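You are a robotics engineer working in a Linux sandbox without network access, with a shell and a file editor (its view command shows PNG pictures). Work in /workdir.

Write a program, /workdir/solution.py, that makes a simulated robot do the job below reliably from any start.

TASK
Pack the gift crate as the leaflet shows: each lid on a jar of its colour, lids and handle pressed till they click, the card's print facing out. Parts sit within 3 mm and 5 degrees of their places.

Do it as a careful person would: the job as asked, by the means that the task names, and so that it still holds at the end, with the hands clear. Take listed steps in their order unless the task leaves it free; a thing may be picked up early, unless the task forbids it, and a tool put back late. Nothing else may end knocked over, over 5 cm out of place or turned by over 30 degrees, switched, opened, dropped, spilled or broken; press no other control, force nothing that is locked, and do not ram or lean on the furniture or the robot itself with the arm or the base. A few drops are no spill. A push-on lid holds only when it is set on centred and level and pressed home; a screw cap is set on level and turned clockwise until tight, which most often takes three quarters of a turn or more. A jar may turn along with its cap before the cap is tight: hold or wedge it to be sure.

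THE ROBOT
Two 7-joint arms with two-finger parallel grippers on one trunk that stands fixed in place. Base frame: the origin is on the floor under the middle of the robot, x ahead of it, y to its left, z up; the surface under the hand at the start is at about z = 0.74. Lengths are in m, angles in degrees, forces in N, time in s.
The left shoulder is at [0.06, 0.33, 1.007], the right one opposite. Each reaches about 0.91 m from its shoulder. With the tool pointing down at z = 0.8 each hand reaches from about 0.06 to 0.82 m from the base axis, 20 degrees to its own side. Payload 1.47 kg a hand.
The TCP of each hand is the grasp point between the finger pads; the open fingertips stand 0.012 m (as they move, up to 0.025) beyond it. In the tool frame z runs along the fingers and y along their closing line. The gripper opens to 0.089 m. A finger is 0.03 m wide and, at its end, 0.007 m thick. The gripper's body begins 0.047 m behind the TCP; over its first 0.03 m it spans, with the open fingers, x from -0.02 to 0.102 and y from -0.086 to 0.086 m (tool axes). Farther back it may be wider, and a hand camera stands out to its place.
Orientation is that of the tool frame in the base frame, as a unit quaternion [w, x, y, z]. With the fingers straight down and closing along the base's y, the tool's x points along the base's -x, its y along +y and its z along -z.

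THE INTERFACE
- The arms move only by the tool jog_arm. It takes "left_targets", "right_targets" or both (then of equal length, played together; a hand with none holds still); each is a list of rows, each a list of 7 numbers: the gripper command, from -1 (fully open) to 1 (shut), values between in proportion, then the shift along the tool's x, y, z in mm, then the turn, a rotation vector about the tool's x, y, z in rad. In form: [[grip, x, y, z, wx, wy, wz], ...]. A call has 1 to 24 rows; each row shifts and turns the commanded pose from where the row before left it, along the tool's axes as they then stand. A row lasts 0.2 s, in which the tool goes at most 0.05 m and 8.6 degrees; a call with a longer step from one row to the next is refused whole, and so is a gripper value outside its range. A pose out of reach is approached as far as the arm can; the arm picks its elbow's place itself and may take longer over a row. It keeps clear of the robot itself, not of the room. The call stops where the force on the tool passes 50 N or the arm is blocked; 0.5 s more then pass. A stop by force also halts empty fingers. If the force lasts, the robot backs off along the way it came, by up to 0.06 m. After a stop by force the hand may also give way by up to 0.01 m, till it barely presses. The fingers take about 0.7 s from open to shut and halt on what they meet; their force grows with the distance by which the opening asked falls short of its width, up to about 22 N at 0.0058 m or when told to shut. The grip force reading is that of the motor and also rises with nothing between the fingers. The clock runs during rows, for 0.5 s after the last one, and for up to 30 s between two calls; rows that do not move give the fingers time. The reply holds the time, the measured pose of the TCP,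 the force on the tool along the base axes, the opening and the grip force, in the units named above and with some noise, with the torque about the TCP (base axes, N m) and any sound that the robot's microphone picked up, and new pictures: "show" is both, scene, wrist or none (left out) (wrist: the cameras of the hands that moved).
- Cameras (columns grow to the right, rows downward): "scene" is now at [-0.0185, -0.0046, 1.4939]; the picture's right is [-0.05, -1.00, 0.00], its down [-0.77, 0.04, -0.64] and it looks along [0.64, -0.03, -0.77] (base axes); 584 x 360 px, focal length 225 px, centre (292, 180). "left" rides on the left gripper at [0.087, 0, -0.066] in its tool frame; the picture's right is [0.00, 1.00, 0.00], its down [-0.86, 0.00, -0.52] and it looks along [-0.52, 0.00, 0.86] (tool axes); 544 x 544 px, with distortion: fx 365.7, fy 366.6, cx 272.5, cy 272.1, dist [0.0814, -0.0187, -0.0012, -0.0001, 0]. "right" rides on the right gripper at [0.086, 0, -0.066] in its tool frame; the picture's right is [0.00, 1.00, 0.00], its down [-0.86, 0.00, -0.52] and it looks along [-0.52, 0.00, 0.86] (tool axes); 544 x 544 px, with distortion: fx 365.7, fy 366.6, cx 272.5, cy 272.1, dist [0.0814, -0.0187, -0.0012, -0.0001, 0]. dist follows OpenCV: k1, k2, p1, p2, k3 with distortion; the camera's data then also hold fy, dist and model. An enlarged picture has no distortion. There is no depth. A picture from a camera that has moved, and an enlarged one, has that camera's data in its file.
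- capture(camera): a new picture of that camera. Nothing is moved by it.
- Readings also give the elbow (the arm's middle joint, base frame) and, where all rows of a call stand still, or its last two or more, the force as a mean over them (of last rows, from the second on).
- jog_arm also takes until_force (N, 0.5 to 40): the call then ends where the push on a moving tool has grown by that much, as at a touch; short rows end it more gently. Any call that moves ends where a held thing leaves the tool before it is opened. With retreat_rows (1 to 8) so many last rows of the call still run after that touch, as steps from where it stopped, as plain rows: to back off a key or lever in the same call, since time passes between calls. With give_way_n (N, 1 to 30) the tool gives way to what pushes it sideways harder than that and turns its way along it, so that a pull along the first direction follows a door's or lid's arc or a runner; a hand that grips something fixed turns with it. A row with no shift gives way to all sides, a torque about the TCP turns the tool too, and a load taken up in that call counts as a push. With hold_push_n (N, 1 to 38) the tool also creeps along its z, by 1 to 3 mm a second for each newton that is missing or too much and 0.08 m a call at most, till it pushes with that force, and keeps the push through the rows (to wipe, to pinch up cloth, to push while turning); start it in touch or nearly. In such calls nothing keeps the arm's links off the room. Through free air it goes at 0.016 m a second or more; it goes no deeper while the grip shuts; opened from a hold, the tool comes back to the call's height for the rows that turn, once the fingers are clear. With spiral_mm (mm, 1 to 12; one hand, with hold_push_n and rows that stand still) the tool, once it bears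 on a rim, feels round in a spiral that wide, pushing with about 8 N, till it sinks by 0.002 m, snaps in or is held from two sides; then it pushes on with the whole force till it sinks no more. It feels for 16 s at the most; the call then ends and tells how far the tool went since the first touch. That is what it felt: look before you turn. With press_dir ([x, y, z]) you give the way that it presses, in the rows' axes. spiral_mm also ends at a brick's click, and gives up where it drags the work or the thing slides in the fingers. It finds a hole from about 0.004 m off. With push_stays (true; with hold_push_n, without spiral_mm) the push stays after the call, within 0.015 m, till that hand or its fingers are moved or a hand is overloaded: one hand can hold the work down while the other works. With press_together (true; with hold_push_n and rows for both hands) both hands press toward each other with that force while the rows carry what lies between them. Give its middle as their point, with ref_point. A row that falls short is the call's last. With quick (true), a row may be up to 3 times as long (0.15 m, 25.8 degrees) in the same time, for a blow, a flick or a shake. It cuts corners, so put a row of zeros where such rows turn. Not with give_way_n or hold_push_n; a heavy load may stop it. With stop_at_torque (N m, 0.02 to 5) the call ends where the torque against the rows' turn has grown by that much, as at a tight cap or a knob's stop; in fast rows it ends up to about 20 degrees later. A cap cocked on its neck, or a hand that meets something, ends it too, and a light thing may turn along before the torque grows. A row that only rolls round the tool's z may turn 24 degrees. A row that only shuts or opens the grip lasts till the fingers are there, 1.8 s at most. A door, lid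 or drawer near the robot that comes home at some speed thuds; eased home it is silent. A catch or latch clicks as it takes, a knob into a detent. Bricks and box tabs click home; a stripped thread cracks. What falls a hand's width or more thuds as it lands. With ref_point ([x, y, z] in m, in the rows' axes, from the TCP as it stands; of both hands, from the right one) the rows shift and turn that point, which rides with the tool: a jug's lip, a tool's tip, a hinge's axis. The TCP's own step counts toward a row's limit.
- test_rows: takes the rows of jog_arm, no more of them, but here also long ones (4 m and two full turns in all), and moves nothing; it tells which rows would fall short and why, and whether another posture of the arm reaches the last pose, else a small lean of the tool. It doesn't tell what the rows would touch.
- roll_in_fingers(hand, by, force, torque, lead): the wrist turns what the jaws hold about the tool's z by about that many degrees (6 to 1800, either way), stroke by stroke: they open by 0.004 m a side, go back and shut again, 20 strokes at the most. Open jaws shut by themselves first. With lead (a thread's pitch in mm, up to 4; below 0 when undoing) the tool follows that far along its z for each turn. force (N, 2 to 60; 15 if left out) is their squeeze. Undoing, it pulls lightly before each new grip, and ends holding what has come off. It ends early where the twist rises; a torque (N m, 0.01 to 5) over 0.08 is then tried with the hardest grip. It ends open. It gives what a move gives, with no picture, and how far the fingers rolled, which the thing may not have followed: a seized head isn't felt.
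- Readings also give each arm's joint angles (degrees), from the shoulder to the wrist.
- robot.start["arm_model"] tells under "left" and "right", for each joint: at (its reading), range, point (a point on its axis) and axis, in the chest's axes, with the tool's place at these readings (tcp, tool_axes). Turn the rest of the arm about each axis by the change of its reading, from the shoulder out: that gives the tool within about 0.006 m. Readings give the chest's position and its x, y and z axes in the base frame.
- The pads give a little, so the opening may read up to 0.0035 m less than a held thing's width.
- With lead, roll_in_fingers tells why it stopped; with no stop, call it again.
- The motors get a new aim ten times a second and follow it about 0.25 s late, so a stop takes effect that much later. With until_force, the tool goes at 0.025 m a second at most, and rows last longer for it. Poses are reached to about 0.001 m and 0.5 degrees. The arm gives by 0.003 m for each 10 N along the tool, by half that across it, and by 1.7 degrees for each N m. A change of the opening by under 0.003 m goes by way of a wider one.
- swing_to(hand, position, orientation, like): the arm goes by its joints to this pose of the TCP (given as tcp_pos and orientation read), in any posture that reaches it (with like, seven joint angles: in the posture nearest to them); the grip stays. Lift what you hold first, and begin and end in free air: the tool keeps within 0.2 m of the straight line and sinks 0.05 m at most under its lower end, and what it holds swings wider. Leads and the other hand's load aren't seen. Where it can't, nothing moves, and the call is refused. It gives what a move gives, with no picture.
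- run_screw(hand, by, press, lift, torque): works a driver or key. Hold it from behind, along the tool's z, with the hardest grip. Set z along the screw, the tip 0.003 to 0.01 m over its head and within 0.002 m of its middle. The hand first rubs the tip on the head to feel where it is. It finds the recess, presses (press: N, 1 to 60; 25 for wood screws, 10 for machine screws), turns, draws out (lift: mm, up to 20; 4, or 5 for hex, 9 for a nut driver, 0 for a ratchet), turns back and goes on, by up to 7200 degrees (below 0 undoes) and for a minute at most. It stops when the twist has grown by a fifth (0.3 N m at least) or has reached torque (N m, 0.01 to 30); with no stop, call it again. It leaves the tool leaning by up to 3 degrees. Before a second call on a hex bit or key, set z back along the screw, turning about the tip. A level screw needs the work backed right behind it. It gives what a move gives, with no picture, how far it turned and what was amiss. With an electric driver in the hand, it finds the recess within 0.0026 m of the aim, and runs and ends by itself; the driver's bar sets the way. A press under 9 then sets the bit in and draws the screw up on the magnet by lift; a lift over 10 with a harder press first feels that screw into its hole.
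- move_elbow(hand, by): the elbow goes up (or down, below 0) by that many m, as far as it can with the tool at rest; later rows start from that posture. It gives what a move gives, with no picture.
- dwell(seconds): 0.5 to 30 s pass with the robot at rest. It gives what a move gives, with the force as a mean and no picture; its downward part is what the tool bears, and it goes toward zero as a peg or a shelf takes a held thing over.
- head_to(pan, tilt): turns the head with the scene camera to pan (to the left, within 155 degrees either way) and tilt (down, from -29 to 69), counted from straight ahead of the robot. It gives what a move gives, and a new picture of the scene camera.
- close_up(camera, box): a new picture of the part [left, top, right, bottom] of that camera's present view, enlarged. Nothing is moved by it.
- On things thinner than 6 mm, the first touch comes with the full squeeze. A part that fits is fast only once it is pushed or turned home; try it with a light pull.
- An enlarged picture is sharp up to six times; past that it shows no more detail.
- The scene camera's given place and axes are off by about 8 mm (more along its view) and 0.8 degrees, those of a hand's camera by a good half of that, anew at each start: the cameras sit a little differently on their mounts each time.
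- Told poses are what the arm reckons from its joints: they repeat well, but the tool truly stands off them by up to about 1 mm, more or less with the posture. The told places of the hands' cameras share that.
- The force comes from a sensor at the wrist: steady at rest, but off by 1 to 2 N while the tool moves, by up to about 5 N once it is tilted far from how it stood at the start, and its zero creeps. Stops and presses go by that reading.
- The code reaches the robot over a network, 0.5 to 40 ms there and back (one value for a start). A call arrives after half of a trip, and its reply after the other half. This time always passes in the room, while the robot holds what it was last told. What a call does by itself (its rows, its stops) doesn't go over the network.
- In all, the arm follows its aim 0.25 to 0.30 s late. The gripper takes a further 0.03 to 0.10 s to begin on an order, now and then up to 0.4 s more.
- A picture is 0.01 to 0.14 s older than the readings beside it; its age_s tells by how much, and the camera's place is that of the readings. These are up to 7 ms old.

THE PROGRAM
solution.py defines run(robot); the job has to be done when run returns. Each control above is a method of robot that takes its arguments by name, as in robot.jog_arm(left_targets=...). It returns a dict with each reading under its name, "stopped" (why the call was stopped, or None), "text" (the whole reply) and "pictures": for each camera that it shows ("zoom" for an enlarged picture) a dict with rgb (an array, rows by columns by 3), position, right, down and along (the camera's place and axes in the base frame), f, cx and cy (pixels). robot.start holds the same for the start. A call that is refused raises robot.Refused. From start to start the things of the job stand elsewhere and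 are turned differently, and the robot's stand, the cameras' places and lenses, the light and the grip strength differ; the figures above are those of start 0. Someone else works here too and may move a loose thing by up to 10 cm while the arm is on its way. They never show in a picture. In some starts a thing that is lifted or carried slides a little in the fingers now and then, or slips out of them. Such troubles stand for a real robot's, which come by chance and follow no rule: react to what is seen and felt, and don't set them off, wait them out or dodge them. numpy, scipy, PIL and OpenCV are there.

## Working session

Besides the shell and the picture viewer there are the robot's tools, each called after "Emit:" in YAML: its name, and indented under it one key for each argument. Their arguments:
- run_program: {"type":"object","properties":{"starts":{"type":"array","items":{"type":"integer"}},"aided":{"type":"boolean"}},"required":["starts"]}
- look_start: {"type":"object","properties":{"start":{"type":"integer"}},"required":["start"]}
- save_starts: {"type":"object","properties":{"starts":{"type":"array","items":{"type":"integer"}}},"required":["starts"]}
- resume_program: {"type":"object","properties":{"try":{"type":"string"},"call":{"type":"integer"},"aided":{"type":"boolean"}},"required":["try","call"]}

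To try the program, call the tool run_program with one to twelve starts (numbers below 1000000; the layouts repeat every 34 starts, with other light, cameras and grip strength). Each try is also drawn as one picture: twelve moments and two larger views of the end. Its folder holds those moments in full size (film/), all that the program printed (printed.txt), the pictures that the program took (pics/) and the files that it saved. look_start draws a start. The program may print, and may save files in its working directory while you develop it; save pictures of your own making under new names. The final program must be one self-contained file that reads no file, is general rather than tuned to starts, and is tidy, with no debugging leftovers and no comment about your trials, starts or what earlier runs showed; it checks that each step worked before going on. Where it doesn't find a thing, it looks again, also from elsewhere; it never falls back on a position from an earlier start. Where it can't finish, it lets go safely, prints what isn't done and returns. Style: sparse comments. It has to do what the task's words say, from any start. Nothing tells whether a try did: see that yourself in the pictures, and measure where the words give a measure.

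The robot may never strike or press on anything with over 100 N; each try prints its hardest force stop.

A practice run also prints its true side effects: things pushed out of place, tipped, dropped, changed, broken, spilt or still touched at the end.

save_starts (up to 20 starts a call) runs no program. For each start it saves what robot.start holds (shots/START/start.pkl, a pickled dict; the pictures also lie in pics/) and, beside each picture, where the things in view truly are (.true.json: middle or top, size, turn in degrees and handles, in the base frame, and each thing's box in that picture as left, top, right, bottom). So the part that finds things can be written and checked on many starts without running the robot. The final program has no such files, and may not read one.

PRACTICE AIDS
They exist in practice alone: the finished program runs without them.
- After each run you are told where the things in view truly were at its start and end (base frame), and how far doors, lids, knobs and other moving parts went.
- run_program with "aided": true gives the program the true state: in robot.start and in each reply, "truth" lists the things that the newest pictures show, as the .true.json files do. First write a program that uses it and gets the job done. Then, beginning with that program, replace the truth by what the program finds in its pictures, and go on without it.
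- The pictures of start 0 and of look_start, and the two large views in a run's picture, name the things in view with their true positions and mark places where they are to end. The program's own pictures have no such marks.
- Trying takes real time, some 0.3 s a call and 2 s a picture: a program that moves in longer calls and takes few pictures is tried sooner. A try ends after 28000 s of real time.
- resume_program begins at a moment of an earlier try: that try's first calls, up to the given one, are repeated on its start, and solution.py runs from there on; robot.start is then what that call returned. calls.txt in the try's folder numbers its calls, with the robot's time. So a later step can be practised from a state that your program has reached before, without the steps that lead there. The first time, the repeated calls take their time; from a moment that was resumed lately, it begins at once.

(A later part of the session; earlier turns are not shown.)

```bash
cd /workdir/dev; cat p7_plan.py p8_bench.py
```

```text
# ---------------------------------------------------------------- ways to hold the parts

@dataclass(eq=False)
class Grip:
    """The tool's pose in a part's axes, the width between the pads, and how much the grip is disliked."""
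    pose: np.ndarray
    width: float
    cost: float = 0.0
    gentle: bool = False

    @property
    def approach(self):
        return self.width + 0.016

    @property
    def release(self):
        return self.width + (0.009 if self.width > 0.01 else 0.007)

    def at(self, T):
        return replace(self, pose=T @ self.pose)


@dataclass
class Handling:
    grips: list
    rescue: list        # grips for a part that has fallen over
    spins: tuple        # turns about its upright that leave the part the same
    feelers: tuple      # offsets (mm) to try where it does not go in
    rise_out: float     # straight lift out of its spot
    rise_in: float      # straight descent into its place
    entry: float        # height over its place at which it first meets it
    caught: float       # height under which it has surely gone in
    touch: float = 2.5
    press: float = 0
    clicks: bool = False
    leans: tuple = (0,)


def grip_at(point, inset, width, tilt, yaw=0):
    """The tool's pose with the point (mm) between the pads, inset mm behind their tips."""
    return tool_pose(np.divide(point, 1000), yaw, tilt) @ shift(z=inset / 1000 - fingertip(width))


def low_grip(x, height, width, tilt, yaw=0):
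    """The tool's pose with the pads' lowest corner at that height."""
    slant = np.radians(abs(tilt))
    from_corner = min(15, 2.5 / max(np.sin(slant), 0.01))
    pose = grip_at((x, 0, height + from_corner * np.sin(slant)), 0, width, tilt, yaw)
    return pose @ shift(x=np.sign(tilt) * (15 - from_corner) / 1000)


def edge_grips(height, width, offsets, yaws=(0,)):
    return [Grip(grip_at((k * offset, 0, height), 0, width, tilt, yaw), width, (tilt / 14) ** 2 + cost)
            for offset, cost in offsets for k in BOTH[:1 + (offset > 0)] for tilt in span(30, 10) for yaw in yaws]


def flat_grips(shape, offsets, gentle=False):
    """Grips from edge to edge on a plate or bar that lies on its side."""
    body, grips = shape.solids[0], []
    for face, yaw, offset, tilt in itertools.product(BOTH, (0, 180), offsets, (0, 8, -8, 16, -16)):
        lying = body.pose @ turn("x", 90 * face) @ shift(z=-body.half[1])
        pose = lying @ low_grip(offset, max(0.5, 1000 * body.half[1] - 5), 2 * body.half[2], tilt, yaw)
        grips.append(Grip(pose, 2 * body.half[2], DETOUR + (tilt / 8) ** 2, gentle))
    return grips


def jar_grips(height, tilts):
    return [Grip(grip_at((0, 0, height), 11, 0.0515, tilt), 0.0515, (tilt / 10) ** 2) for tilt in tilts]


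def lid_grips(tilts, cost=0):
    return [Grip(low_grip(0, 1.7, 0.0525, tilt), 0.0525, cost + (tilt / 8) ** 2) for tilt in tilts]


DETOUR = 9
HALF_TURNS, ANY_SPIN = (0, 180), tuple(np.arange(0, 360, 7.5))
TILTS = (0, 7, -7, 14, -14, 21, -21, 28, -28, 35, -35, 42, -42, 49, -49)
LEANS = (0, 3.5, -3.5, 7, -7)
AROUND = ((0, 0), (0, 0), (1.5, 0), (-1.5, 0), (0, 1.5), (0, -1.5), (3, 0), (-3, 0))
UPSIDE_DOWN = shift(z=0.012) @ turn("x", 180)
HANDLING = {
    LONG: Handling(edge_grips(24, 0.004, ((12, 0), (55, 2))), flat_grips(LONG, (0, 52, -52)), HALF_TURNS, AROUND,
                   rise_out=0.02, rise_in=0.05, entry=0.041, caught=0.025, touch=4, press=7, leans=LEANS),
    SHORT: Handling(edge_grips(24, 0.004, ((26, 0), (38, 1))), flat_grips(SHORT, (22, -22, 40, -40)), HALF_TURNS, AROUND,
                    rise_out=0.02, rise_in=0.05, entry=0.041, caught=0.018, touch=4, press=7, leans=LEANS),
    CARD: Handling(edge_grips(46, 0.003, ((0, 0), (32, 0.5)), HALF_TURNS), flat_grips(CARD, (20, -20), True), (0,), AROUND,
                   rise_out=0.02, rise_in=0.06, entry=0.036, caught=0.005, leans=LEANS),
    HANDLE: Handling(edge_grips(100, 0.018, ((0, 0), (55, 3))), flat_grips(HANDLE, (0, 50, -50)), HALF_TURNS, AROUND,
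                     rise_out=0.03, rise_in=0.06, entry=0.032, caught=0.022, touch=8, press=12, clicks=True),
    JAR: Handling(jar_grips(61, TILTS), jar_grips(50, (45, -45, 55, -55, 65, -65)), ANY_SPIN, AROUND,
                  rise_out=0.04, rise_in=0.095, entry=0.041, caught=0.012),
    LID: Handling(lid_grips(TILTS), [grip.at(UPSIDE_DOWN) for grip in lid_grips(TILTS[:9], DETOUR)], ANY_SPIN, AROUND,
                  rise_out=0.012, rise_in=0.03, entry=0.009, caught=0.005, press=8, clicks=True)}


# ---------------------------------------------------------------- planning

NO_WAY = np.inf, None
CRUISE = TABLE + 0.12
MEETING = shift(0.44, 0, 0.98)


@dataclass
class Pick:
    arm: Arm
    grip: Grip
    pose: np.ndarray


def slant(T):
    """The fingers' angle from straight down."""
    return np.degrees(np.arccos(np.clip(-T[2, 2], -1, 1)))


def strain(arm, T, rise=0.0, spare=0.005):
    """How near a pose, and the way straight up from it, come to the arm's limits."""
    stretch, roll = arm.posture(T)
    stretch = max(stretch, arm.posture(shift(z=rise) @ T)[0])
    if not (STRETCH[0] < stretch < STRETCH[1] - spare and abs(roll) < ROLL_LIMIT - 2000 * spare):
        return np.inf
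    return max(0, stretch - 0.615) / 0.015 + (roll / 130) ** 4 + abs(roll - arm.posture(arm.aim)[1]) / 300


def easiest(arm, poses, rise, points, solids, spare=0.005):
    """Of tool poses with their costs, the one that is best in reach and has the clearest way down to it."""
    best = NO_WAY
    for cost, T in sorted(((cost + strain(arm, T, rise, spare), T) for cost, T in poses), key=lambda option: option[0]):
        room = 0.012
        for lift in np.arange(0, 0.13, 0.02):
            if room < 0.0015 or cost + 0.012 / room - 1 >= best[0]:
                break
            room = clearance(apply(arm.drawn_in(shift(z=lift) @ T), points), solids, room)
        else:
            if room >= 0.0015:
                best = min(best, (cost + 0.012 / room - 1, T), key=lambda option: option[0])
    return best


def above(solids, part):
    """The solids that stand higher than a part's underside and near it."""
    near = np.array([*part.pose[:2, 3], part.foot]) + [[-0.35, -0.35, 0.001], [0.35, 0.35, 1]]
    return [s for s in solids if (s.bounds[1] > near[0]).all() and (s.bounds[0] < near[1]).all()]


def taking(arm, part, grip, solids):
    way, pivot = HANDLING[part.shape], shift(z=grip.pose[2, 3] - 0.018)
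    poses = [(abs(lean) / 2, part.pose @ turn("z", spin) @ pivot @ turn("x", lean) @ inverse(pivot) @ grip.pose)
             for spin in way.spins for lean in (way.leans if part.upright else (0,))]
    points = hand_points(grip.approach if part.place is None else grip.release, grip.width)
    if not part.upright:
        poses = [(cost + (slant(T) / 10) ** 2 + (T[2, 1] / 0.15) ** 2, T) for cost, T in poses
                 if slant(T) < 55 and apply(T, points)[:, 2].min() > part.foot - 0.0005]
    return easiest(arm, poses, way.rise_out, points, above(solids, part))


def putting(arm, shape, pose, grip, solids, spare=0.005):
    way = HANDLING[shape]
    poses = [(0, pose @ turn("z", spin) @ grip.pose) for spin in way.spins if slant(pose @ grip.pose) < 70]
    points = hand_points(grip.release, grip.width)
    return easiest(arm, poses, way.rise_in, points, above(solids, Part(shape, pose)), spare)


def endings_of(arm, shape, goal, solids):
    """The cost of setting a part on its place with each of its grips."""
    return {grip: grip.cost + putting(arm, shape, goal, grip, solids)[0] for grip in HANDLING[shape].grips if grip.cost < DETOUR}


def meeting(giver, taker, given, taken):
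    """Cost and pose of a part between the hands, such that each wrist is on its own side."""
    wrists = [apply(grip.pose, (0, 0, -0.247)) for grip in (given, taken)]
    y = unit(wrists[0] - wrists[1]) * giver.sign
    x = unit(np.cross(y, given.pose[:3, 1] if abs(y @ given.pose[:3, 1]) < 0.5 else given.pose[:3, 0]))
    axes = frame((given.pose[:3, 3] + taken.pose[:3, 3]) / 2, np.c_[x, y, np.cross(x, y)])
    options = [NO_WAY]
    for pose in (MEETING @ turn("y", angle) @ inverse(axes) for angle in range(0, 360, 15)):
        hands = [(giver, pose @ given.pose), (taker, pose @ taken.pose)]
        if all(slant(T) < 100 for _, T in hands):
            options.append((sum(strain(arm, T) + (slant(T) / 90) ** 2 + abs(T[0, 2] - 0.2) for arm, T in hands), pose))
    return min(options, key=lambda option: option[0])


def handover(giver, taker, shape, grip, endings):
    """Cost, the part's pose and the taker's grip for passing a part from hand to hand."""
    way, best = HANDLING[shape], NO_WAY
    hand = hand_solids(grip.pose, grip.approach) + hand_solids(grip.pose, grip.width)
    for other, cost in sorted(((g, min(cost, g.cost + 3 * DETOUR)) for g, cost in endings.items()), key=lambda e: e[1]):
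        for taken in (other.at(turn("z", spin)) for spin in way.spins if spin % 90 == 0 and cost < best[0]):
            points = apply(taken.pose, hand_points(taken.approach, taken.width))
            room = min(clearance(points, hand), clearance(points[np.linalg.norm(points, axis=1) > 0.17], hand, 0.09) / 3)
            if room > 0.006 and cost + 0.03 / room < best[0]:
                effort, pose = meeting(giver, taker, grip, taken)
                best = min(best, (cost + 0.03 / room + effort, (pose, taken)), key=lambda option: option[0])
    return best


def can_stop_over(shape, grip):
    return bool(shape.side) and slant(grip.pose) < 70


def plan_pick(arms, part, goal, solids):
    """The way to take a part that gets it to the goal most easily, with its cost."""
    way, best = HANDLING[part.shape], NO_WAY
    endings = {arm: endings_of(arm, part.shape, goal, solids) for arm in arms}
    last = min(cost for arm in arms for cost in endings[arm].values())
    for direct in (True, False):
        for (arm, other), grip in itertools.product((arms, arms[::-1]), way.grips + way.rescue * (not part.upright)):
            rest = endings[arm].get(grip, np.inf) if direct else grip.cost + DETOUR + last
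            if rest < best[0]:
                cost, T = taking(arm, part, grip, solids)
                if not direct and not can_stop_over(part.shape, grip) and cost + rest < best[0]:
                    rest += handover(arm, other, part.shape, grip, endings[other])[0] - last
                if cost + rest < best[0]:
                    best = cost + rest, Pick(arm, grip, T)
    return best


def plan_stopover(arms, arm, goal, solids):
    """A free spot on the table where the load can be put down, and from where it goes most easily to the goal."""
    shape, best = arm.load.shape, NO_WAY
    spots = np.stack(np.meshgrid(np.arange(0.32, 0.66, 0.02), np.arange(-0.44, 0.38, 0.02), [TABLE]), -1).reshape(-1, 3)
    ends = span(shape.solids[0].half[0] - 0.02, 0.02)[:, None, None] * [1, 0, 0] + [0, 0, 0.01]
    room = np.min([s.distance(spots + ends).min(0) for s in solids], axis=0)
    merit = np.minimum(room, 0.09) - 0.1 * np.linalg.norm(spots - (goal[:3, 3] + arm.shoulder) / 2, axis=1)
    for i in [i for i in np.argsort(-merit) if room[i] > 0.045][:120:4]:
        cost = putting(arm, shape, frame(spots[i]), arm.grip, solids)[0]
        if cost < min(best[0], DETOUR):
            cost += plan_pick(arms, Part(shape, frame(spots[i])), goal, solids)[0]
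            best = min(best, (cost, frame(spots[i])), key=lambda option: option[0])
            if cost < DETOUR:
                break
    if best[1] is None:
        raise Trouble(f"there is no room to put the {arm.load} down")
    return best[1]


def hover(arm, T, solids):
    """The lowest pose over T from which the hand can travel."""
    points = arm.points
    for lift in max(0, CRUISE - apply(T, points)[:, 2].min()) + np.arange(0, 0.25, 0.015):
        pose = arm.drawn_in(shift(z=lift) @ T)
        if clearance(apply(pose, points), solids) > 0.02:
            return pose
    raise Trouble("there is no room for the hand")


def route(arm, goal, solids):
    """Poses up, across and down to the goal; the wrist turns the way round that its last joint allows."""
    def across(a, b, extra, step):
        return [arm.drawn_in(T) for T in between(a, b, extra, step)]

    def jump(extra):
        return np.abs(np.diff([arm.posture(T)[1] for T in [arm.aim] + across(arm.aim, goal, extra, 0.045)])).max()

    extra, points = min((0, 360, -360), key=lambda extra: (jump(extra) > 90, abs(extra))), arm.points
    for floor in min(arm.aim[2, 3], goal[2, 3]) + np.arange(0, 0.3, 0.02):
        a, b = (arm.drawn_in(shift(z=max(0, floor - T[2, 3])) @ T) for T in (arm.aim, goal))
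        if all(clearance(apply(T, points), solids, 0.02) > 0.018 for T in across(a, b, extra, 0.015)[1:]):
            return between(arm.aim, a) + across(a, b, extra, 0.045) + between(b, goal)
    raise Trouble("there is no free way for the hand")


def viewpoint(arm, target, roll, distance, solids):
    """A tool pose from which the hand's camera looks at the target; with roll 0 it is on the far side."""
    x, y, _ = target - arm.shoulder
    yaw = np.degrees(np.arctan2(y, x)) + arm.sign * (180 - roll)
    back = shift(z=-distance) @ inverse(arm.camera.mount)
    poses = [hover(arm, tool_pose(target, yaw, tilt) @ frame(rotation=arm.camera.mount[:3, :3]) @ back, solids)
             for tilt in (0, 10, -10, 20, -20, 30, -30, 40, 50, 60)]

    def squint(T):
        x, y, z = apply(inverse(T @ arm.camera.mount), target)
        return max(np.hypot(x, y) / z, 0.1) + (abs(arm.posture(T)[1]) > ROLL_LIMIT - 10)

    return min(poses, key=squint)


# ---------------------------------------------------------------- what is known of the table

def level(T, z=TABLE):
    return shift(T[0, 3], T[1, 3], z) @ turn("z", heading(T))


class Bench:
    """The things on the table. A part in the crate has a place there and moves with it."""

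    def __init__(self):
        self.crate = None
        self.furniture, self.trays, self.parts = [], [], []

    def solids(self, *without):
        things = [self.crate, *self.furniture, *self.trays, *self.parts]
        return [s for thing in things if thing not in without for s in thing.solids]

    def screens(self, *without):
        """The solids that can hide something."""
        return self.solids(*without, *self.trays, *self.furniture[1:])

    def ground(self, T):
        on_tray = any((np.abs(apply(inverse(t.pose), T[:3, 3])[:2]) < t.shape.solids[0].half[:2]).all() for t in self.trays)
        return level(T, TABLE + TRAY_FLOOR * on_tray)

    def loose(self, *shapes):
        return [p for p in self.parts if p.place is None and p.shape in shapes]

    def move_crate(self, pose):
        self.crate.pose = pose
        for part in self.parts:
            if part.place is not None:
                part.pose = pose @ part.place

    @property
    def packed(self):
        return [p for p in self.parts if p.place is not None]

    def crate_shape(self):
        """The crate with what is in it; the lids help to find it where they hide its rim."""
        lines = CRATE.lines + [moved(p.place, LID.lines[0][::2]) for p in self.packed if p.shape is LID]
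        return Shape("packed crate", CRATE.solids + [s for p in self.packed for s in p.shape.at(p.place)], lines)

    def find_crate(self, view):
        """Finds the crate anywhere in a picture from the head, up to half a turn."""
        guesses = patches(view, "wood", 0.03, (0.105, 0.073), range(0, 180, 6), 2)
        found = [locate(CRATE, T, [view], (), 0.02, 8, freedom((10, 10, 8), (0.5, 0.5, 10))) for T in guesses]
        T, share = max(found, key=lambda f: f[1], default=(None, 0))
        if share < 0.6:
            raise Trouble("the crate was not found")
        self.crate = Part(CRATE, level(T))

    def find_furniture(self, view):
        T = fit(LEAFLET, search(LEAFLET, shift(0.82, -0.05, TABLE), [view], (), 0.12, 0.25, 0, span(4, 2))[0], [view])[0]
        self.furniture = [Part(LEAFLET, T), Part(WALL, frame(T[:3, 3]))]
        guesses = patches(view, "blue", 0.008, (0.14, 0.125), range(-45, 46, 5), 3)
        found = sorted((locate(TRAY, T, [view], (), 0.008, 5) for T in guesses), key=lambda f: -f[1])[:2]
        if len(found) < 2 or found[1][1] < 0.3:
            raise Trouble("the trays were not found")
        self.trays = [Part(TRAY, T) for T, _ in sorted(found, key=lambda f: -f[0][1, 3])]

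    def find_clipped(self, tray, clips, view=None):
        """Lists the parts that stand in a tray's clips; with a view, only those that it bears out."""
        self.parts = [p for p in self.parts if p not in self.loose(*(shape for shape, _ in clips))]
        if view:
            solids, lines = [s for shape, T in clips for s in shape.at(T)], [moved(T, np.vstack(shape.lines)) for shape, T in clips]
            tray.pose = locate(Shape("clipped parts", solids, lines), tray.pose, [view], self.screens(), 0.02, 2)[0]
        parts = [Part(shape, tray.pose @ T) for shape, T in clips]
        self.parts += [p for p in parts if not view or brownness(p.shape, p.pose, view) > 0.2]

    def keep(self, sightings):
        """Makes the likeliest sightings the list of loose jars and lids: two of a kind, with those in the crate."""
        self.parts = [p for p in self.parts if p not in self.loose(JAR, LID)]
        for part in sorted(sightings, key=lambda p: -p.quality):
            if self.count(part.shape, part.colour) < 2 and all(gap(part, p) > 0.045 for p in self.loose(JAR, LID)):
                same = [p for p in sightings if str(p) == str(part) and gap(part, p) < 0.025]
                self.parts.append(min(same, key=lambda p: p.blur / p.quality))

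    def update(self, view):
        """Follows loose jars and lids that have been moved into the view."""
        for seen in spot(view, self.screens(*self.loose(JAR, LID)), self.ground):
            known = min(self.loose(JAR, LID), key=lambda p: gap(p, seen), default=None)
            if known and gap(known, seen) < 0.012:
                known.pose = seen.pose if seen.blur < known.blur and str(seen) == str(known) else known.pose
            elif seen.quality > 0.6:
                twins = [p for p in self.loose(seen.shape) if p.colour == seen.colour and gap(p, seen) < 0.12]
                gone = [p for p in twins if paint_score(p.shape, p.colour, p.pose, view, self.screens(p), 0.006)[1] < 0.4]
                if gone:
                    min(gone, key=lambda p: gap(p, seen)).pose = seen.pose
                    print("moved", seen, seen.pose[:2, 3].round(3))

    def count(self, shape, colour=""):
        return sum(p.shape is shape and p.colour == colour for p in self.parts)

    def complete(self):
        return all(self.count(shape, colour) == 2 for shape in (JAR, LID) for colour in COLOURS)
```

```bash
cd /workdir/dev; cat p9_task.py dbg.py lib.py
```

```text
# ---------------------------------------------------------------- the job

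@dataclass(eq=False)
class Place:
    """Where the leaflet puts a part, in the crate's axes; the card holder is on the crate's -y side."""
    shape: Shape
    pose: np.ndarray
    colour: str = ""
    under: "Place" = None
    part: Part = None
    done: bool = False

    def __str__(self):
        return f"{self.colour} {self.shape.name}".strip()


ON_JAR = shift(z=0.076)
TABLE_AREA = (0.27, 0.97), (-0.66, 0.46)
TILES = list(itertools.product(((0.27, 0.64), (0.53, 0.97)), ((-0.70, -0.05), (-0.17, 0.50))))
NOOKS = [(0.62, -0.55), (0.80, -0.10), (0.84, -0.38), (0.84, 0.25), (0.62, 0.02), (0.42, -0.35), (0.42, 0.30), (0.42, -0.02)]
TOUCH, LIGHT_TOUCH = 4, 2.5
SPARE_TRIES = 2


def leaflet_steps():
    jars = [Place(JAR, shift(u, v, 0.007), colour) for colour, u in zip(COLOURS, (-0.064, 0, 0.064)) for v in (-0.032, 0.032)]
    return [[Place(LONG, shift(z=0.007))],
            [Place(SHORT, shift(0.032 * k, 0, 0.007) @ ACROSS) for k in BOTH],
            jars,
            [Place(LID, jar.pose @ ON_JAR, jar.colour, jar) for jar in jars],
            [Place(HANDLE, shift(z=0.0158))],
            [Place(CARD, shift(0, -0.0711, 0.012))]]


class Packer:
    def __init__(self, robot):
        self.robot, self.bench, self.steps = robot, Bench(), leaflet_steps()
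        readings = dict(robot.start)
        self.arms = [Arm(robot, side, readings) for side in ("left", "right")]
        for arm in self.arms:
            arm.camera = Camera(arm.side, inverse(arm.pose) @ told_pose(robot.start["pictures"][arm.side]))
        self.head = Camera("scene")
        self.overview = self.bound_for = None

    # ---- getting about

    def park(self, *arms):
        for arm in arms or self.arms:
            if apart(arm.pose, arm.rest)[0] > 0.02:
                if self.bench.crate:
                    self.rise(arm)
                    arm.follow(route(arm, arm.rest, self.bench.solids()))
                if not arm.load:
                    arm.swing(arm.rest)

    def rise(self, arm):
        arm.follow(arm.column(hover(arm, arm.aim, self.bench.solids()), 0.02))

    def travel(self, arm, T, alone=True):
        """Takes the hand to a pose over T."""
        if alone:
            self.park(self.other(arm))
        solids = self.bench.solids()
        stopped = arm.follow(route(arm, hover(arm, T, solids), solids))
        self.check_hold(arm)
        if stopped:
            raise Trouble(f"the {arm.side} arm stopped on its way: {stopped}")

    def other(self, arm):
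        return self.arms[arm is self.arms[0]]

    def check_hold(self, arm):
        if arm.load and arm.opening < 0.5 * HANDLING[arm.load.shape].width:
            lost, arm.load = arm.load, None
            raise Trouble(f"the {lost} slipped out of the fingers")

    # ---- looking

    def look(self, arm):
        arm.note(self.robot.dwell(seconds=0.5))
        self.check_hold(arm)
        picture = arm.note(self.robot.capture(camera=arm.side))["pictures"][arm.side]
        return View(arm.camera, picture, [s.at(arm.pose) for s in finger_solids(arm.opening)], arm.pose)

    def look_at(self, arm, target, roll=20, distance=0.40):
        self.travel(arm, viewpoint(arm, np.array(target), roll, distance, self.bench.solids()))
        return self.look(arm)

    def zoom(self, x, y):
        """An enlarged picture of a stretch of the table."""
        uv = self.overview.project(np.array(list(itertools.product(x, y, (TABLE, TABLE + 0.09)))))
        box = np.clip([uv.min(0), uv.max(0)], 0, self.overview.size).astype(int).ravel().tolist()
        return View(self.head, self.robot.close_up(camera="scene", box=box)["pictures"]["zoom"])

    def get_bearings(self, pan):
        """Finds the crate and what stands round it, and calibrates the three cameras on it."""
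        bench = self.bench
        self.park()
        self.overview = View(Camera("scene"), self.robot.head_to(pan=pan, tilt=52.0)["pictures"]["scene"])
        whole = self.zoom(*TABLE_AREA)
        bench.find_crate(whole)
        bench.find_furniture(whole)
        for tray, clips in zip(bench.trays, CLIPS):
            bench.find_clipped(tray, clips)
        seen = []
        for arm in self.arms[::-1]:
            views = [self.look_at(arm, bench.crate.pose[:3, 3] + [0, 0, 0.04], roll, distance)
                     for roll, distance in ((130, 0.30), (75, 0.22), (0, 0.26), (-85, 0.24))]
            bench.crate.pose = calibrate(arm.camera, views, bench.crate.pose)
            seen += views
        bench.crate.pose = max((bench.crate.pose @ turn("z", k) for k in (0, 180)), key=lambda T: holder_contrast(T, seen))
        near = search(CRATE, bench.crate.pose, [whole], (), 0.03, 0.03, 0, span(3, 1))[0]
        adjust(self.head, [], [sighting(CRATE, near, whole)], bench.crate.pose, np.zeros(6))
        bench.find_furniture(whole)

    def survey(self):
        """Looks for all loose parts: from the head, then with the hands until none is missing."""
        bench, sightings = self.bench, []

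        def take_in(view):
            sightings.extend(spot(view, bench.screens(*bench.loose(JAR, LID)), bench.ground))
            bench.keep(sightings)

        self.park()
        tiles = [self.zoom(*tile) for tile in TILES]
        for arm, tray, clips in zip(self.arms, bench.trays, CLIPS):
            waiting = [clip for clip in clips if any(p.shape is clip[0] and not p.part for step in self.steps for p in step)]
            if waiting:
                tiles.append(self.look_at(arm, apply(tray.pose, (0.07, 0, 0))))
                bench.find_clipped(tray, waiting, tiles[-1])
        for view in tiles:
            take_in(view)
        for x, y in NOOKS:
            if not bench.complete():
                take_in(self.look_at(self.arms[int(y < -0.05)], (x, y, TABLE), 0, 0.34))

    def confirm(self, part, view):
        """Measures a loose part from close by."""
        others = self.bench.screens(part)
        if part.shape.side:
            T, share = locate(part.shape, part.pose, [view], others, 0.008)
            _, score, in_sight = paint_score(part.shape, part.colour, T, view, others)
            found = share > 0.5 and (score > 0.1 or in_sight < 0.3 or share > 0.8)
            if share < 0.7: print("weak", part, round(share, 2), round(score, 2))
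            T = frame(T[:3, 3])
        else:
            T = search(part.shape, part.pose, [view], others, 0.004, 0.004, 0, span(1, 0.5))[0]
            T, share, _ = fit(part.shape, T, [view], others)
            found = share > 0.5 and brownness(part.shape, T, view) > 0.2
        if not found:
            raise Trouble(f"the {part} is not where it was")
        part.pose = T

    def in_the_way(self, arm, *without):
        return self.bench.screens(*without) + (arm.load.shape.at(arm.pose @ arm.grasp) if arm.load else [])

    def measure_crate(self, arm, view):
        bench = self.bench
        T, share = track(bench.crate_shape(), bench.crate.pose, view, self.in_the_way(arm, bench.crate, *bench.packed))
        if share < 0.7: print("weak crate", round(share, 2))
        if share < 0.55:
            raise Trouble("the crate is not where it was")
        bench.move_crate(T)

    def measure_load(self, arm, view):
        if arm.load.shape.side:
            T, share = find_in_fingers(arm.load.shape, arm.pose @ arm.grasp, view)
            if share < 0.8: print("weak load", round(share, 2))
            if share > 0.6:
                arm.grasp = inverse(arm.pose) @ T

    def measure_packed(self, arm, part, view):
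        T, share = locate(part.shape, part.pose, [view], self.in_the_way(arm, part), 0.004)
        if share > 0.5:
            part.pose, part.place = T, inverse(self.bench.crate.pose) @ T
        else: print("weak packed", part, round(share, 2))
        return share > 0.5

    # ---- handling

    def goal(self, place):
        return place.under.part.pose @ ON_JAR if place.under else self.bench.crate.pose @ place.pose

    def lower(self, arm, T, force=TOUCH, step=0.004):
        stopped = arm.follow(arm.column(T, step), until_force=force)
        self.check_hold(arm)
        return stopped

    def fetch(self, part, goal, pick):
        """Picks a part up, after a look at it from just above."""
        for _ in range(4):
            arm, planned = pick.arm, pick.pose
            self.travel(arm, planned)
            arm.open_to(MAX_OPENING)
            view = self.look(arm)
            self.bench.update(view)
            self.confirm(part, view)
            pick = plan_pick(self.arms, part, goal, self.bench.solids(part))[1]
            if not pick:
                raise Trouble(f"the {part} cannot be reached")
            if pick.arm is arm and np.less(apart(pick.pose, planned), (0.012, 25)).all():
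                self.grip(arm, part, pick.pose, pick.grip)
                arm.follow(arm.column(shift(z=HANDLING[part.shape].rise_out) @ arm.aim, 0.008))
                self.rise(arm)
                self.check_hold(arm)
                return pick
        raise Trouble(f"the {part} was not seen steadily")

    def grip(self, arm, part, T, grip):
        way = HANDLING[part.shape]
        arm.open_to(way.approach)
        arm.move(arm.drawn_in(shift(z=max(0, arm.aim[2, 3] - T[2, 3])) @ T))
        for height in (way.rise_out + 0.005, 0):
            if self.lower(arm, shift(z=height) @ T):
                raise Trouble(f"the fingers met something over the {part}")
            arm.settle(shift(z=height) @ T)
        self.shut(arm, part, T, grip)
        self.bench.parts.remove(part)

    def shut(self, arm, part, T, grip):
        way, off = HANDLING[part.shape], inverse(arm.pose) @ T
        arm.open_to(0)
        if abs(arm.opening - way.width) > 0.0022:
            arm.open_to(way.approach)
            raise Trouble(f"the fingers did not close on the {part}")
        arm.load, arm.grasp = part, twist(np.r_[off[:3, 3], rotvec(off)] * [1, 0, 1, 0, 1, 0]) @ inverse(grip)

    def let_go(self, arm, pose, in_crate):
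        part, arm.load = arm.load, None
        arm.open_to(HANDLING[part.shape].release)
        part.pose, part.place = pose, inverse(self.bench.crate.pose) @ pose if in_crate else None
        arm.follow(arm.column(shift(z=0.045) @ arm.aim, 0.01))
        self.bench.parts.append(part)
        self.rise(arm)
        return part

    def line_up(self, arm, goal, measure):
        """Brings the load over its goal and looks; returns the tool's pose with the load at the goal."""
        T = None
        for _ in range(5):
            before, T = T, putting(arm, arm.load.shape, goal(), inverse(arm.grasp), self.bench.solids())[1]
            if T is None:
                raise Trouble(f"the {arm.load} cannot be brought to its place")
            if before is not None and np.less(apart(before, T), (0.008, 10)).all():
                return T
            self.travel(arm, T)
            view = self.look(arm)
            self.measure_load(arm, view)
            measure(view)
        raise Trouble(f"the {arm.load} could not be lined up")

    def stop_over(self, arm, goal):
        spot_ = plan_stopover(self.arms, arm, goal, self.bench.solids())
        T = self.line_up(arm, lambda: spot_, lambda view: None)
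        arm.move(arm.drawn_in(shift(z=arm.aim[2, 3] - T[2, 3]) @ T))
        if self.lower(arm, shift(z=0.006) @ T):
            raise Trouble("something is in the way on the table")
        self.lower(arm, shift(z=-0.004) @ T, 2.5, 0.001)
        return self.let_go(arm, self.bench.ground(arm.pose @ arm.grasp), False)

    def hand_over(self, giver, goal):
        taker, part = self.other(giver), giver.load
        way, solids = HANDLING[part.shape], self.bench.solids()
        plan = handover(giver, taker, part.shape, inverse(giver.grasp), endings_of(taker, part.shape, goal, solids))[1]
        if not plan:
            raise Trouble(f"the {part} cannot be handed over")
        pose, grip = plan
        self.travel(giver, pose @ inverse(giver.grasp))
        giver.settle(pose @ inverse(giver.grasp))
        self.measure_load(giver, self.look(giver))
        T = giver.pose @ giver.grasp @ grip
        self.travel(taker, shift(y=0.12 * taker.sign) @ T @ shift(z=-0.05), alone=False)
        taker.open_to(way.approach)
        taker.settle(T @ shift(z=-0.04))
        if taker.move(T, step=0.004, until_force=TOUCH):
            raise Trouble(f"the fingers met the {part}")
        taker.settle(T)
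        self.shut(taker, part, T, grip)
        giver.load = None
        giver.open_to(way.approach)
        giver.move(giver.aim @ shift(z=-0.04), step=0.01)
        giver.move(shift(y=0.12 * giver.sign) @ giver.aim)
        return taker

    def seat(self, arm, place):
        """Sets the load on its place and presses it home; after a miss it looks again and aims a little aside."""
        def measure(view):
            self.measure_crate(arm, view)
            if place.under:
                self.measure_packed(arm, place.under.part, view)

        way = HANDLING[place.shape]
        for offset in way.feelers:
            T = self.line_up(arm, lambda: self.goal(place), measure)
            T = frame(self.goal(place)[:3, :3] @ [*offset, 0] / 1000) @ T
            arm.move(arm.drawn_in(shift(z=arm.aim[2, 3] - T[2, 3]) @ T))
            mouth = shift(z=way.entry + 0.004) @ T
            if not self.lower(arm, mouth):
                arm.settle(mouth, 0.0004)
                arm.heard = ""
                for height, step in ((way.entry - 0.003, 0.0005), (0.004, 0.002), (-0.004, 0.0007)):
                    if self.lower(arm, shift(z=height) @ T, LIGHT_TOUCH, step):
                        break
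                first = arm.pose[2, 3] - T[2, 3]
                if arm.pose[2, 3] - T[2, 3] < way.caught:
                    if way.press:
                        self.lower(arm, shift(z=-0.006) @ T, way.press, 0.001)
                    if any(offset) or first > 0.002 or place.shape is HANDLE: print(place, offset, f"first {first * 1000:.1f} then {(arm.pose[2, 3] - T[2, 3]) * 1000:.1f}", arm.heard)
                    if "snap" in arm.heard or not way.clicks:
                        return
            print(place, offset, f"miss {(arm.pose[2, 3] - T[2, 3]) * 1000:.1f}")
            self.rise(arm)
        raise Trouble(f"the {place} would not go home")

    def press_down(self, arm, part):
        """Presses on a divider's top edge with the shut fingers; returns how far it stands too high."""
        arm.open_to(0)
        tips = apply(frame(rotation=arm.aim[:3, :3]), hand_points(0))
        tip = tips[tips[:, 2] < tips[:, 2].min() + 0.001].mean(0)
        T = frame(apply(part.pose, (0, 0.003, 0.040)) - tip, arm.aim[:3, :3])
        arm.move(arm.drawn_in(shift(z=arm.aim[2, 3] - T[2, 3]) @ T))
        if not self.lower(arm, shift(z=0.008) @ T, 8):
            self.lower(arm, shift(z=-0.004) @ T, 8, 0.001)
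        high = arm.pose[2, 3] - T[2, 3]
        print(part, f"pressed {high * 1000:.1f}")
        self.rise(arm)
        return high

    def centre(self, arm, place, hold):
        """Checks a jar in its cell, and sets it right by the grip that it was just let go from."""
        part, way = place.part, HANDLING[place.shape]
        for _ in range(3):
            arm.open_to(MAX_OPENING)
            view = self.look(arm)
            self.measure_crate(arm, view)
            self.measure_packed(arm, part, view)
            off = (part.place - place.pose)[:2, 3]
            if np.linalg.norm(off) < 0.0017:
                return
            print(place, "off", np.round(off * 1000, 1))
            T = frame(part.pose[:3, 3] + hold[:3, 3], hold[:3, :3])
            self.grip(arm, part, T, inverse(part.pose) @ T)
            goal = self.bench.crate.pose @ place.pose
            T = frame(goal[:3, 3] + hold[:3, 3], hold[:3, :3])
            arm.move(shift(z=0.003) @ arm.aim)
            arm.settle(shift(z=0.003) @ T, 0.0004)
            self.lower(arm, shift(z=-0.003) @ T, LIGHT_TOUCH, 0.0007)
            self.let_go(arm, goal, True)

    def choose(self, places):
        """The place to fill next, far ones first, with the part for it and the way to take that."""
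        bench = self.bench
        for place in sorted(places, key=lambda p: -np.linalg.norm(self.goal(p)[:2, 3] - self.arms[0].shoulder[:2])):
            plans = [(*plan_pick(self.arms, part, self.goal(place), bench.solids(part)), part)
                     for part in bench.loose(place.shape) if part.colour == place.colour]
            _, pick, part = min(plans, key=lambda plan: plan[0], default=(0, None, None))
            if pick:
                return place, part, pick
        raise Trouble(f"no {places[0].shape.name} is in sight and in reach")

    def pack(self, places):
        arm = next((arm for arm in self.arms if arm.load), None)
        if arm:
            place = self.bound_for
            direct = putting(arm, place.shape, self.goal(place), inverse(arm.grasp), self.bench.solids())[1] is not None
        else:
            place, part, pick = self.choose(places)
            self.bound_for = place
            pick = self.fetch(part, self.goal(place), pick)
            arm, direct = pick.arm, pick.direct
        if not direct and place.shape.side:
            self.stop_over(arm, self.goal(place))
            return
        if not direct:
            arm = self.hand_over(arm, self.goal(place))
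        self.seat(arm, place)
        hold = frame(-(arm.pose @ arm.grasp)[:3, 3]) @ arm.pose
        place.part = self.let_go(arm, self.goal(place), True)
        place.done = True
        if place.shape in (LONG, SHORT):
            self.press_down(arm, place.part)
        if place.shape.side:
            self.centre(arm, place, hold)

    def recover(self):
        bench = self.bench
        self.park()
        whole = self.zoom(*TABLE_AREA)
        T, share = locate(CRATE, bench.crate.pose, [whole], bench.screens(bench.crate), 0.004, 1)
        if share < 0.7:
            packed = [s for p in bench.parts if p.place is not None for s in p.solids]
            T = locate(CRATE, bench.crate.pose, [whole], packed, 0.12, 40)[0]
        bench.move_crate(T)
        self.survey()

    def work(self):
        self.get_bearings(-6.0)
        self.survey()
        for step in self.steps:
            troubles = 0
            while places := [p for p in step if not p.done]:
                try:
                    self.pack(places)
                except Trouble as trouble:
                    print(f"Trying again: {trouble}.")
                    troubles += 1
                    if troubles > SPARE_TRIES:
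                        raise
                    self.recover()
        self.park()


def run(robot):
    Packer(robot).work()


# ---- dev only
import pickle, time, traceback
_LOG=[];_calls=[0]
class _Spy:
    def __init__(s,r): s._r=r;s.start=r.start;s.Refused=r.Refused;s.last=None
    def __getattr__(s,n):
        f=getattr(s._r,n)
        def g(**k):
            r=f(**k);_calls[0]+=1;s.last=r
            if (r.get('stopped') and 'changed by as much' not in r['stopped']) or r.get('heard','snap')!='snap': print(f'    {n} t={r["t"]}',str(r.get('stopped'))[:110],r.get('heard',''))
            return r
        return g
_print=print
def print(*a): _print(f'[{_calls[0]}|{len(_LOG)}]',*a)
_look=Packer.look
def _look2(self,arm):
    v=_look(self,arm);r=self.robot.last
    _LOG.append(dict(call=_calls[0],tag=traceback.extract_stack()[-2].name,side=arm.side,pic=r['pictures'][arm.side],tool=arm.pose,opening=arm.opening,mount=arm.camera.mount,error=arm.camera.error.copy(),white=arm.camera.white,
        load=arm.load and (arm.load.shape.name,arm.load.colour),grasp=arm.grasp,truth=r.get('truth'),joints=arm.readings[arm.side+'_joint angles'],crate=self.bench.crate.pose,parts=[(p.shape.name,p.colour,p.pose,p.place) for p in self.bench.parts+self.bench.trays+self.bench.furniture]))
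    if arm.load and r.get('truth'):
        T=arm.pose@arm.grasp;sh=arm.load.shape;c=apply(T,[0,0,{JAR:.0425,LID:.006,CARD:.028}.get(sh,.02)])
        for t in r['truth']:
            d=(np.array(t['centre'])-c)@arm.pose[:3,:3]*1000
            if sh.name.split()[-1] in t['name'].split() and (2.5<np.linalg.norm(d)<40 or (np.linalg.norm(d)<40 and t['tilt']>1)): print('  TRUE slide',arm.load,d.round(1),t['tilt'])
    return v
Packer.look=_look2
def _final(spy):
    r=spy.capture(camera='scene');tr=r.get('truth')
    if not tr: return
    c=[t for t in tr if 'crate' in t['name']][0];C=frame((*c['centre'][:2],TABLE))@turn('z',c['yaw'])@shift(0,.0036,0);out=[];worst=0
    goals={'long':[(0,0,27)],'short':[(32,0,27),(-32,0,27)],'chilli':[(-64,32,49.5),(-64,-32,49.5)],'celery':[(0,32,49.5),(0,-32,49.5)],'cheese':[(64,32,49.5),(64,-32,49.5)],
      'red':[(-64,32,89),(-64,-32,89)],'green':[(0,32,89),(0,-32,89)],'yellow':[(64,32,89),(64,-32,89)],'card':[(0,-71.1,40)]}
    for t in tr:
        g=[goals[w] for w in t['name'].split() if w in goals]
        if g:
            d=min((apply(inverse(C),t['centre'])*1000-x for x in g[0]),key=np.linalg.norm);worst=max(worst,np.linalg.norm(d))
            if np.linalg.norm(d)>2.4 or t['tilt']>2: out.append(f"{t['name']} {d.round(0)} tilt {t['tilt']}")
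    print('FINAL',len(tr),f'worst {worst:.1f}',out if len(out)<5 else f'{len(out)} out')
_run=run
def run(robot):
    t=time.process_time()
    spy=_Spy(robot)
    try: _run(spy)
    except Exception: print(traceback.format_exc()[-500:])
    try: _final(spy)
    except Exception: print(traceback.format_exc()[-300:])
    print(f'calls {_calls[0]} cpu {time.process_time()-t:.0f}')
    pickle.dump(_LOG,open('log.pkl','wb'))
# dev: load the program's parts into one namespace
import glob,sys,os,time,pickle
_src=''.join(open(f).read() for f in sorted(glob.glob('/workdir/dev/p[0-9]_*.py')))
open('/tmp/prog.py','w').write(_src)
exec(compile(_src,'/tmp/prog.py','exec'))
from ds import *
from mont import mont
np.set_printoptions(suppress=True,linewidth=200,precision=4)
def tool_of(e):
    st=e['state'];w,x,y,z=st[e['h']+'_orientation'];return frame(st[e['h']+'_tcp_pos'],Rotation.from_quat([x,y,z,w]).as_matrix())
def views_of(L):
    cams={'scene':Camera('scene'),'right':Camera('right',inverse(tool_of(L[5]))@told_pose(L[5]['pic'])),'left':Camera('left',inverse(tool_of(L[11]))@told_pose(L[11]['pic']))};V=[]
    for e in L:
        body=[] if e['h']=='scene' else [s.at(tool_of(e)) for s in finger_solids(e['state'][e['h']+'_width'])]
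        V.append(View(cams[e['h']],e['pic'],body,None if e['h']=='scene' else tool_of(e)))
    return cams,V
def truth_of(L):
    out=[];
    for e in L[:1]:
        for t in e['truth']:
            c=t['centre'];T=frame((c[0],c[1],t['foot_top_z'][0]))@turn('z',t['yaw'])
            if t['name']=='gift crate':T=T@shift(0,.0036,0)
            out.append((t['name'],T))
    return out
def ortho(v,T,xr,yr,res):
    x,y=np.meshgrid(np.arange(*xr,res),np.arange(yr[1],yr[0],-res))
    uv=v.project(apply(T,np.stack([x,y,0*x],-1))).astype(np.float32)
    return cv2.remap(v.rgb,uv[...,0],uv[...,1],cv2.INTER_CUBIC).clip(0,255).astype(np.uint8)
def draw(v,pts,col=(255,0,255),im=None,k=1):
    if im is None: im=cv2.resize(v.rgb.astype(np.uint8),None,fx=k,fy=k,interpolation=cv2.INTER_CUBIC)
    if len(pts):
        for u in (v.project(pts)+.5)*k-.5: cv2.circle(im,tuple(int(round(a*16)) for a in u),10,col,-1,cv2.LINE_AA,4)
    return im
def calibrated(s,L=None):
    L=L or one(s);cams,V=views_of(L);c=pickle.load(open('/workdir/dev/cal.pkl','rb'))[s]
    for n in cams: cams[n].error=c.get(n,np.zeros(6))
    return L,cams,V,c['crate']
def grid_on(im,xr,yr,res,step=.01):
    im=im.astype(np.uint8).copy();g=im.copy()
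    for u in np.arange(np.ceil(xr[0]/step-1e-6),xr[1]/step)*step:
        x=int(round((u-xr[0])/res));cv2.line(g,(x,0),(x,im.shape[0]),(0,255,255),1)
        for a in(im,g):cv2.putText(a,f'{u*1000:.0f}',(x+2,im.shape[0]-4),0,.35,(0,0,255))
    for v in np.arange(np.ceil(yr[0]/step-1e-6),yr[1]/step)*step:
        y=int(round((yr[1]-v)/res));cv2.line(g,(0,y),(im.shape[1],y),(0,255,255),1)
        for a in(im,g):cv2.putText(a,f'{v*1000:.0f}',(2,y-2),0,.35,(0,0,255))
    return cv2.addWeighted(im,.75,g,.25,0)

def true_parts(L):
    P=[]
    for n,T in truth_of(L):
        sh={'gift crate':CRATE,'long divider':LONG,'short divider':SHORT,'gift card':CARD}.get(n) or (JAR if 'jar' in n else LID)
        if sh is SHORT:T=T@turn('z',-90)
        P.append(Part(sh,T,{'chilli':'red','celery':'green','cheese':'yellow'}.get(n.split()[0],n.split()[0]) if sh in(JAR,LID) else ''))
    card=[p for p in P if p.shape is CARD][0];t2=card.pose@inverse(CLIPS[1][1][1]);t1=P[1].pose@inverse(CLIPS[0][0][1])
    return P+[Part(HANDLE,t2@CLIPS[1][0][1]),Part(TRAY,t1),Part(TRAY,t2),Part(LEAFLET,shift(round(t2[0,3]/.05-.2)*.05+.01+.177,round((t2[1,3]+.04)/.05)*.05-.04+.28,TABLE))]
def ground_of(P):
    def ground(T):
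        T=T.copy();T[2,3]=TABLE+TRAY_FLOOR*any((np.abs(apply(inverse(p.pose),T[:3,3])[:2])<(.14,.125)).all() for p in P if p.shape is TRAY);return T
    return ground
SH={s.name:s for s in(CRATE,TRAY,LEAFLET,WALL,LONG,SHORT,CARD,HANDLE,JAR,LID)}
def runlog(name): return pickle.load(open(glob.glob(f'/workdir/runs/{name}*')[0]+'/log.pkl','rb'))
def view_of(e):
    c=Camera(e['side'],e['mount']);c.error=e['error'];c.white=e['white']
    return View(c,e['pic'],[s.at(e['tool']) for s in finger_solids(e['opening'])],e['tool'])
def bench_of(e):
    B=Bench();B.crate=Part(CRATE,e['crate'])
    for n,c,T,pl in e['parts']:
        p=Part(SH[n],T,c,place=pl);(B.trays if n=='tray' else B.furniture if n in('leaflet','wall') else B.parts).append(p)
    return B
def overlay(e,k=1,load=True):
    v=view_of(e);B=bench_of(e);im=None;own=SH[e['load'][0]].at(e['tool']@e['grasp']) if e['load'] else []
    for p in [B.crate]+B.parts:
        im=draw(v,apply(p.pose,p.shape.outline(p.pose,v,B.screens(p)+own)[0]),(255,0,255),im,k)
    if e['load'] and load:
        T=e['tool']@e['grasp'];im=draw(v,apply(T,SH[e['load'][0]].outline(T,v)[0]),(0,255,255),im,k)
    return im
def show(items,cols=3,k=1):
    ims=[];lab=[];cache={}
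    for n,i in items:
        L=cache.setdefault(n,None) or runlog(n);cache[n]=L;ims.append(overlay(L[i],k));lab.append(f"{n} {i} {L[i]['tag']}")
    mont(ims,cols,labels=lab)
def true_pose(e,p):
    t=min((t for t in e['truth'] if p.shape.name.split()[-1] in t['name'].split()),key=lambda t:np.linalg.norm(np.array(t['centre'][:2])-p.pose[:2,3]))
    return shift(*t['centre'][:2],p.pose[2,3])
def crop(v,T,half=90,k=3,lines=None,z=.045):
    c=v.project(apply(T,[[0,0,z]]))[0].round().astype(int);im=draw(v,apply(T,lines) if lines is not None else [],k=k)
    im=np.pad(im,((half*k,)*2,(half*k,)*2,(0,0)));return im[c[1]*k:(c[1]+2*half)*k,c[0]*k:(c[0]+2*half)*k]
class FR:
    start={'arm_model':{'left':{'point':[[.06,.33,0]]},'right':{'point':[[.06,-.33,0]]}}}
def fake_arms():
    rd={'chest position':[0,0,1.007],'left_orientation':[0,0,1,0],'right_orientation':[0,0,1,0],'left_tcp_pos':[.4,.2,1],'right_tcp_pos':[.4,-.2,1],'left_width':.088,'right_width':.088}
    return [Arm(FR,s,rd) for s in('left','right')]
```

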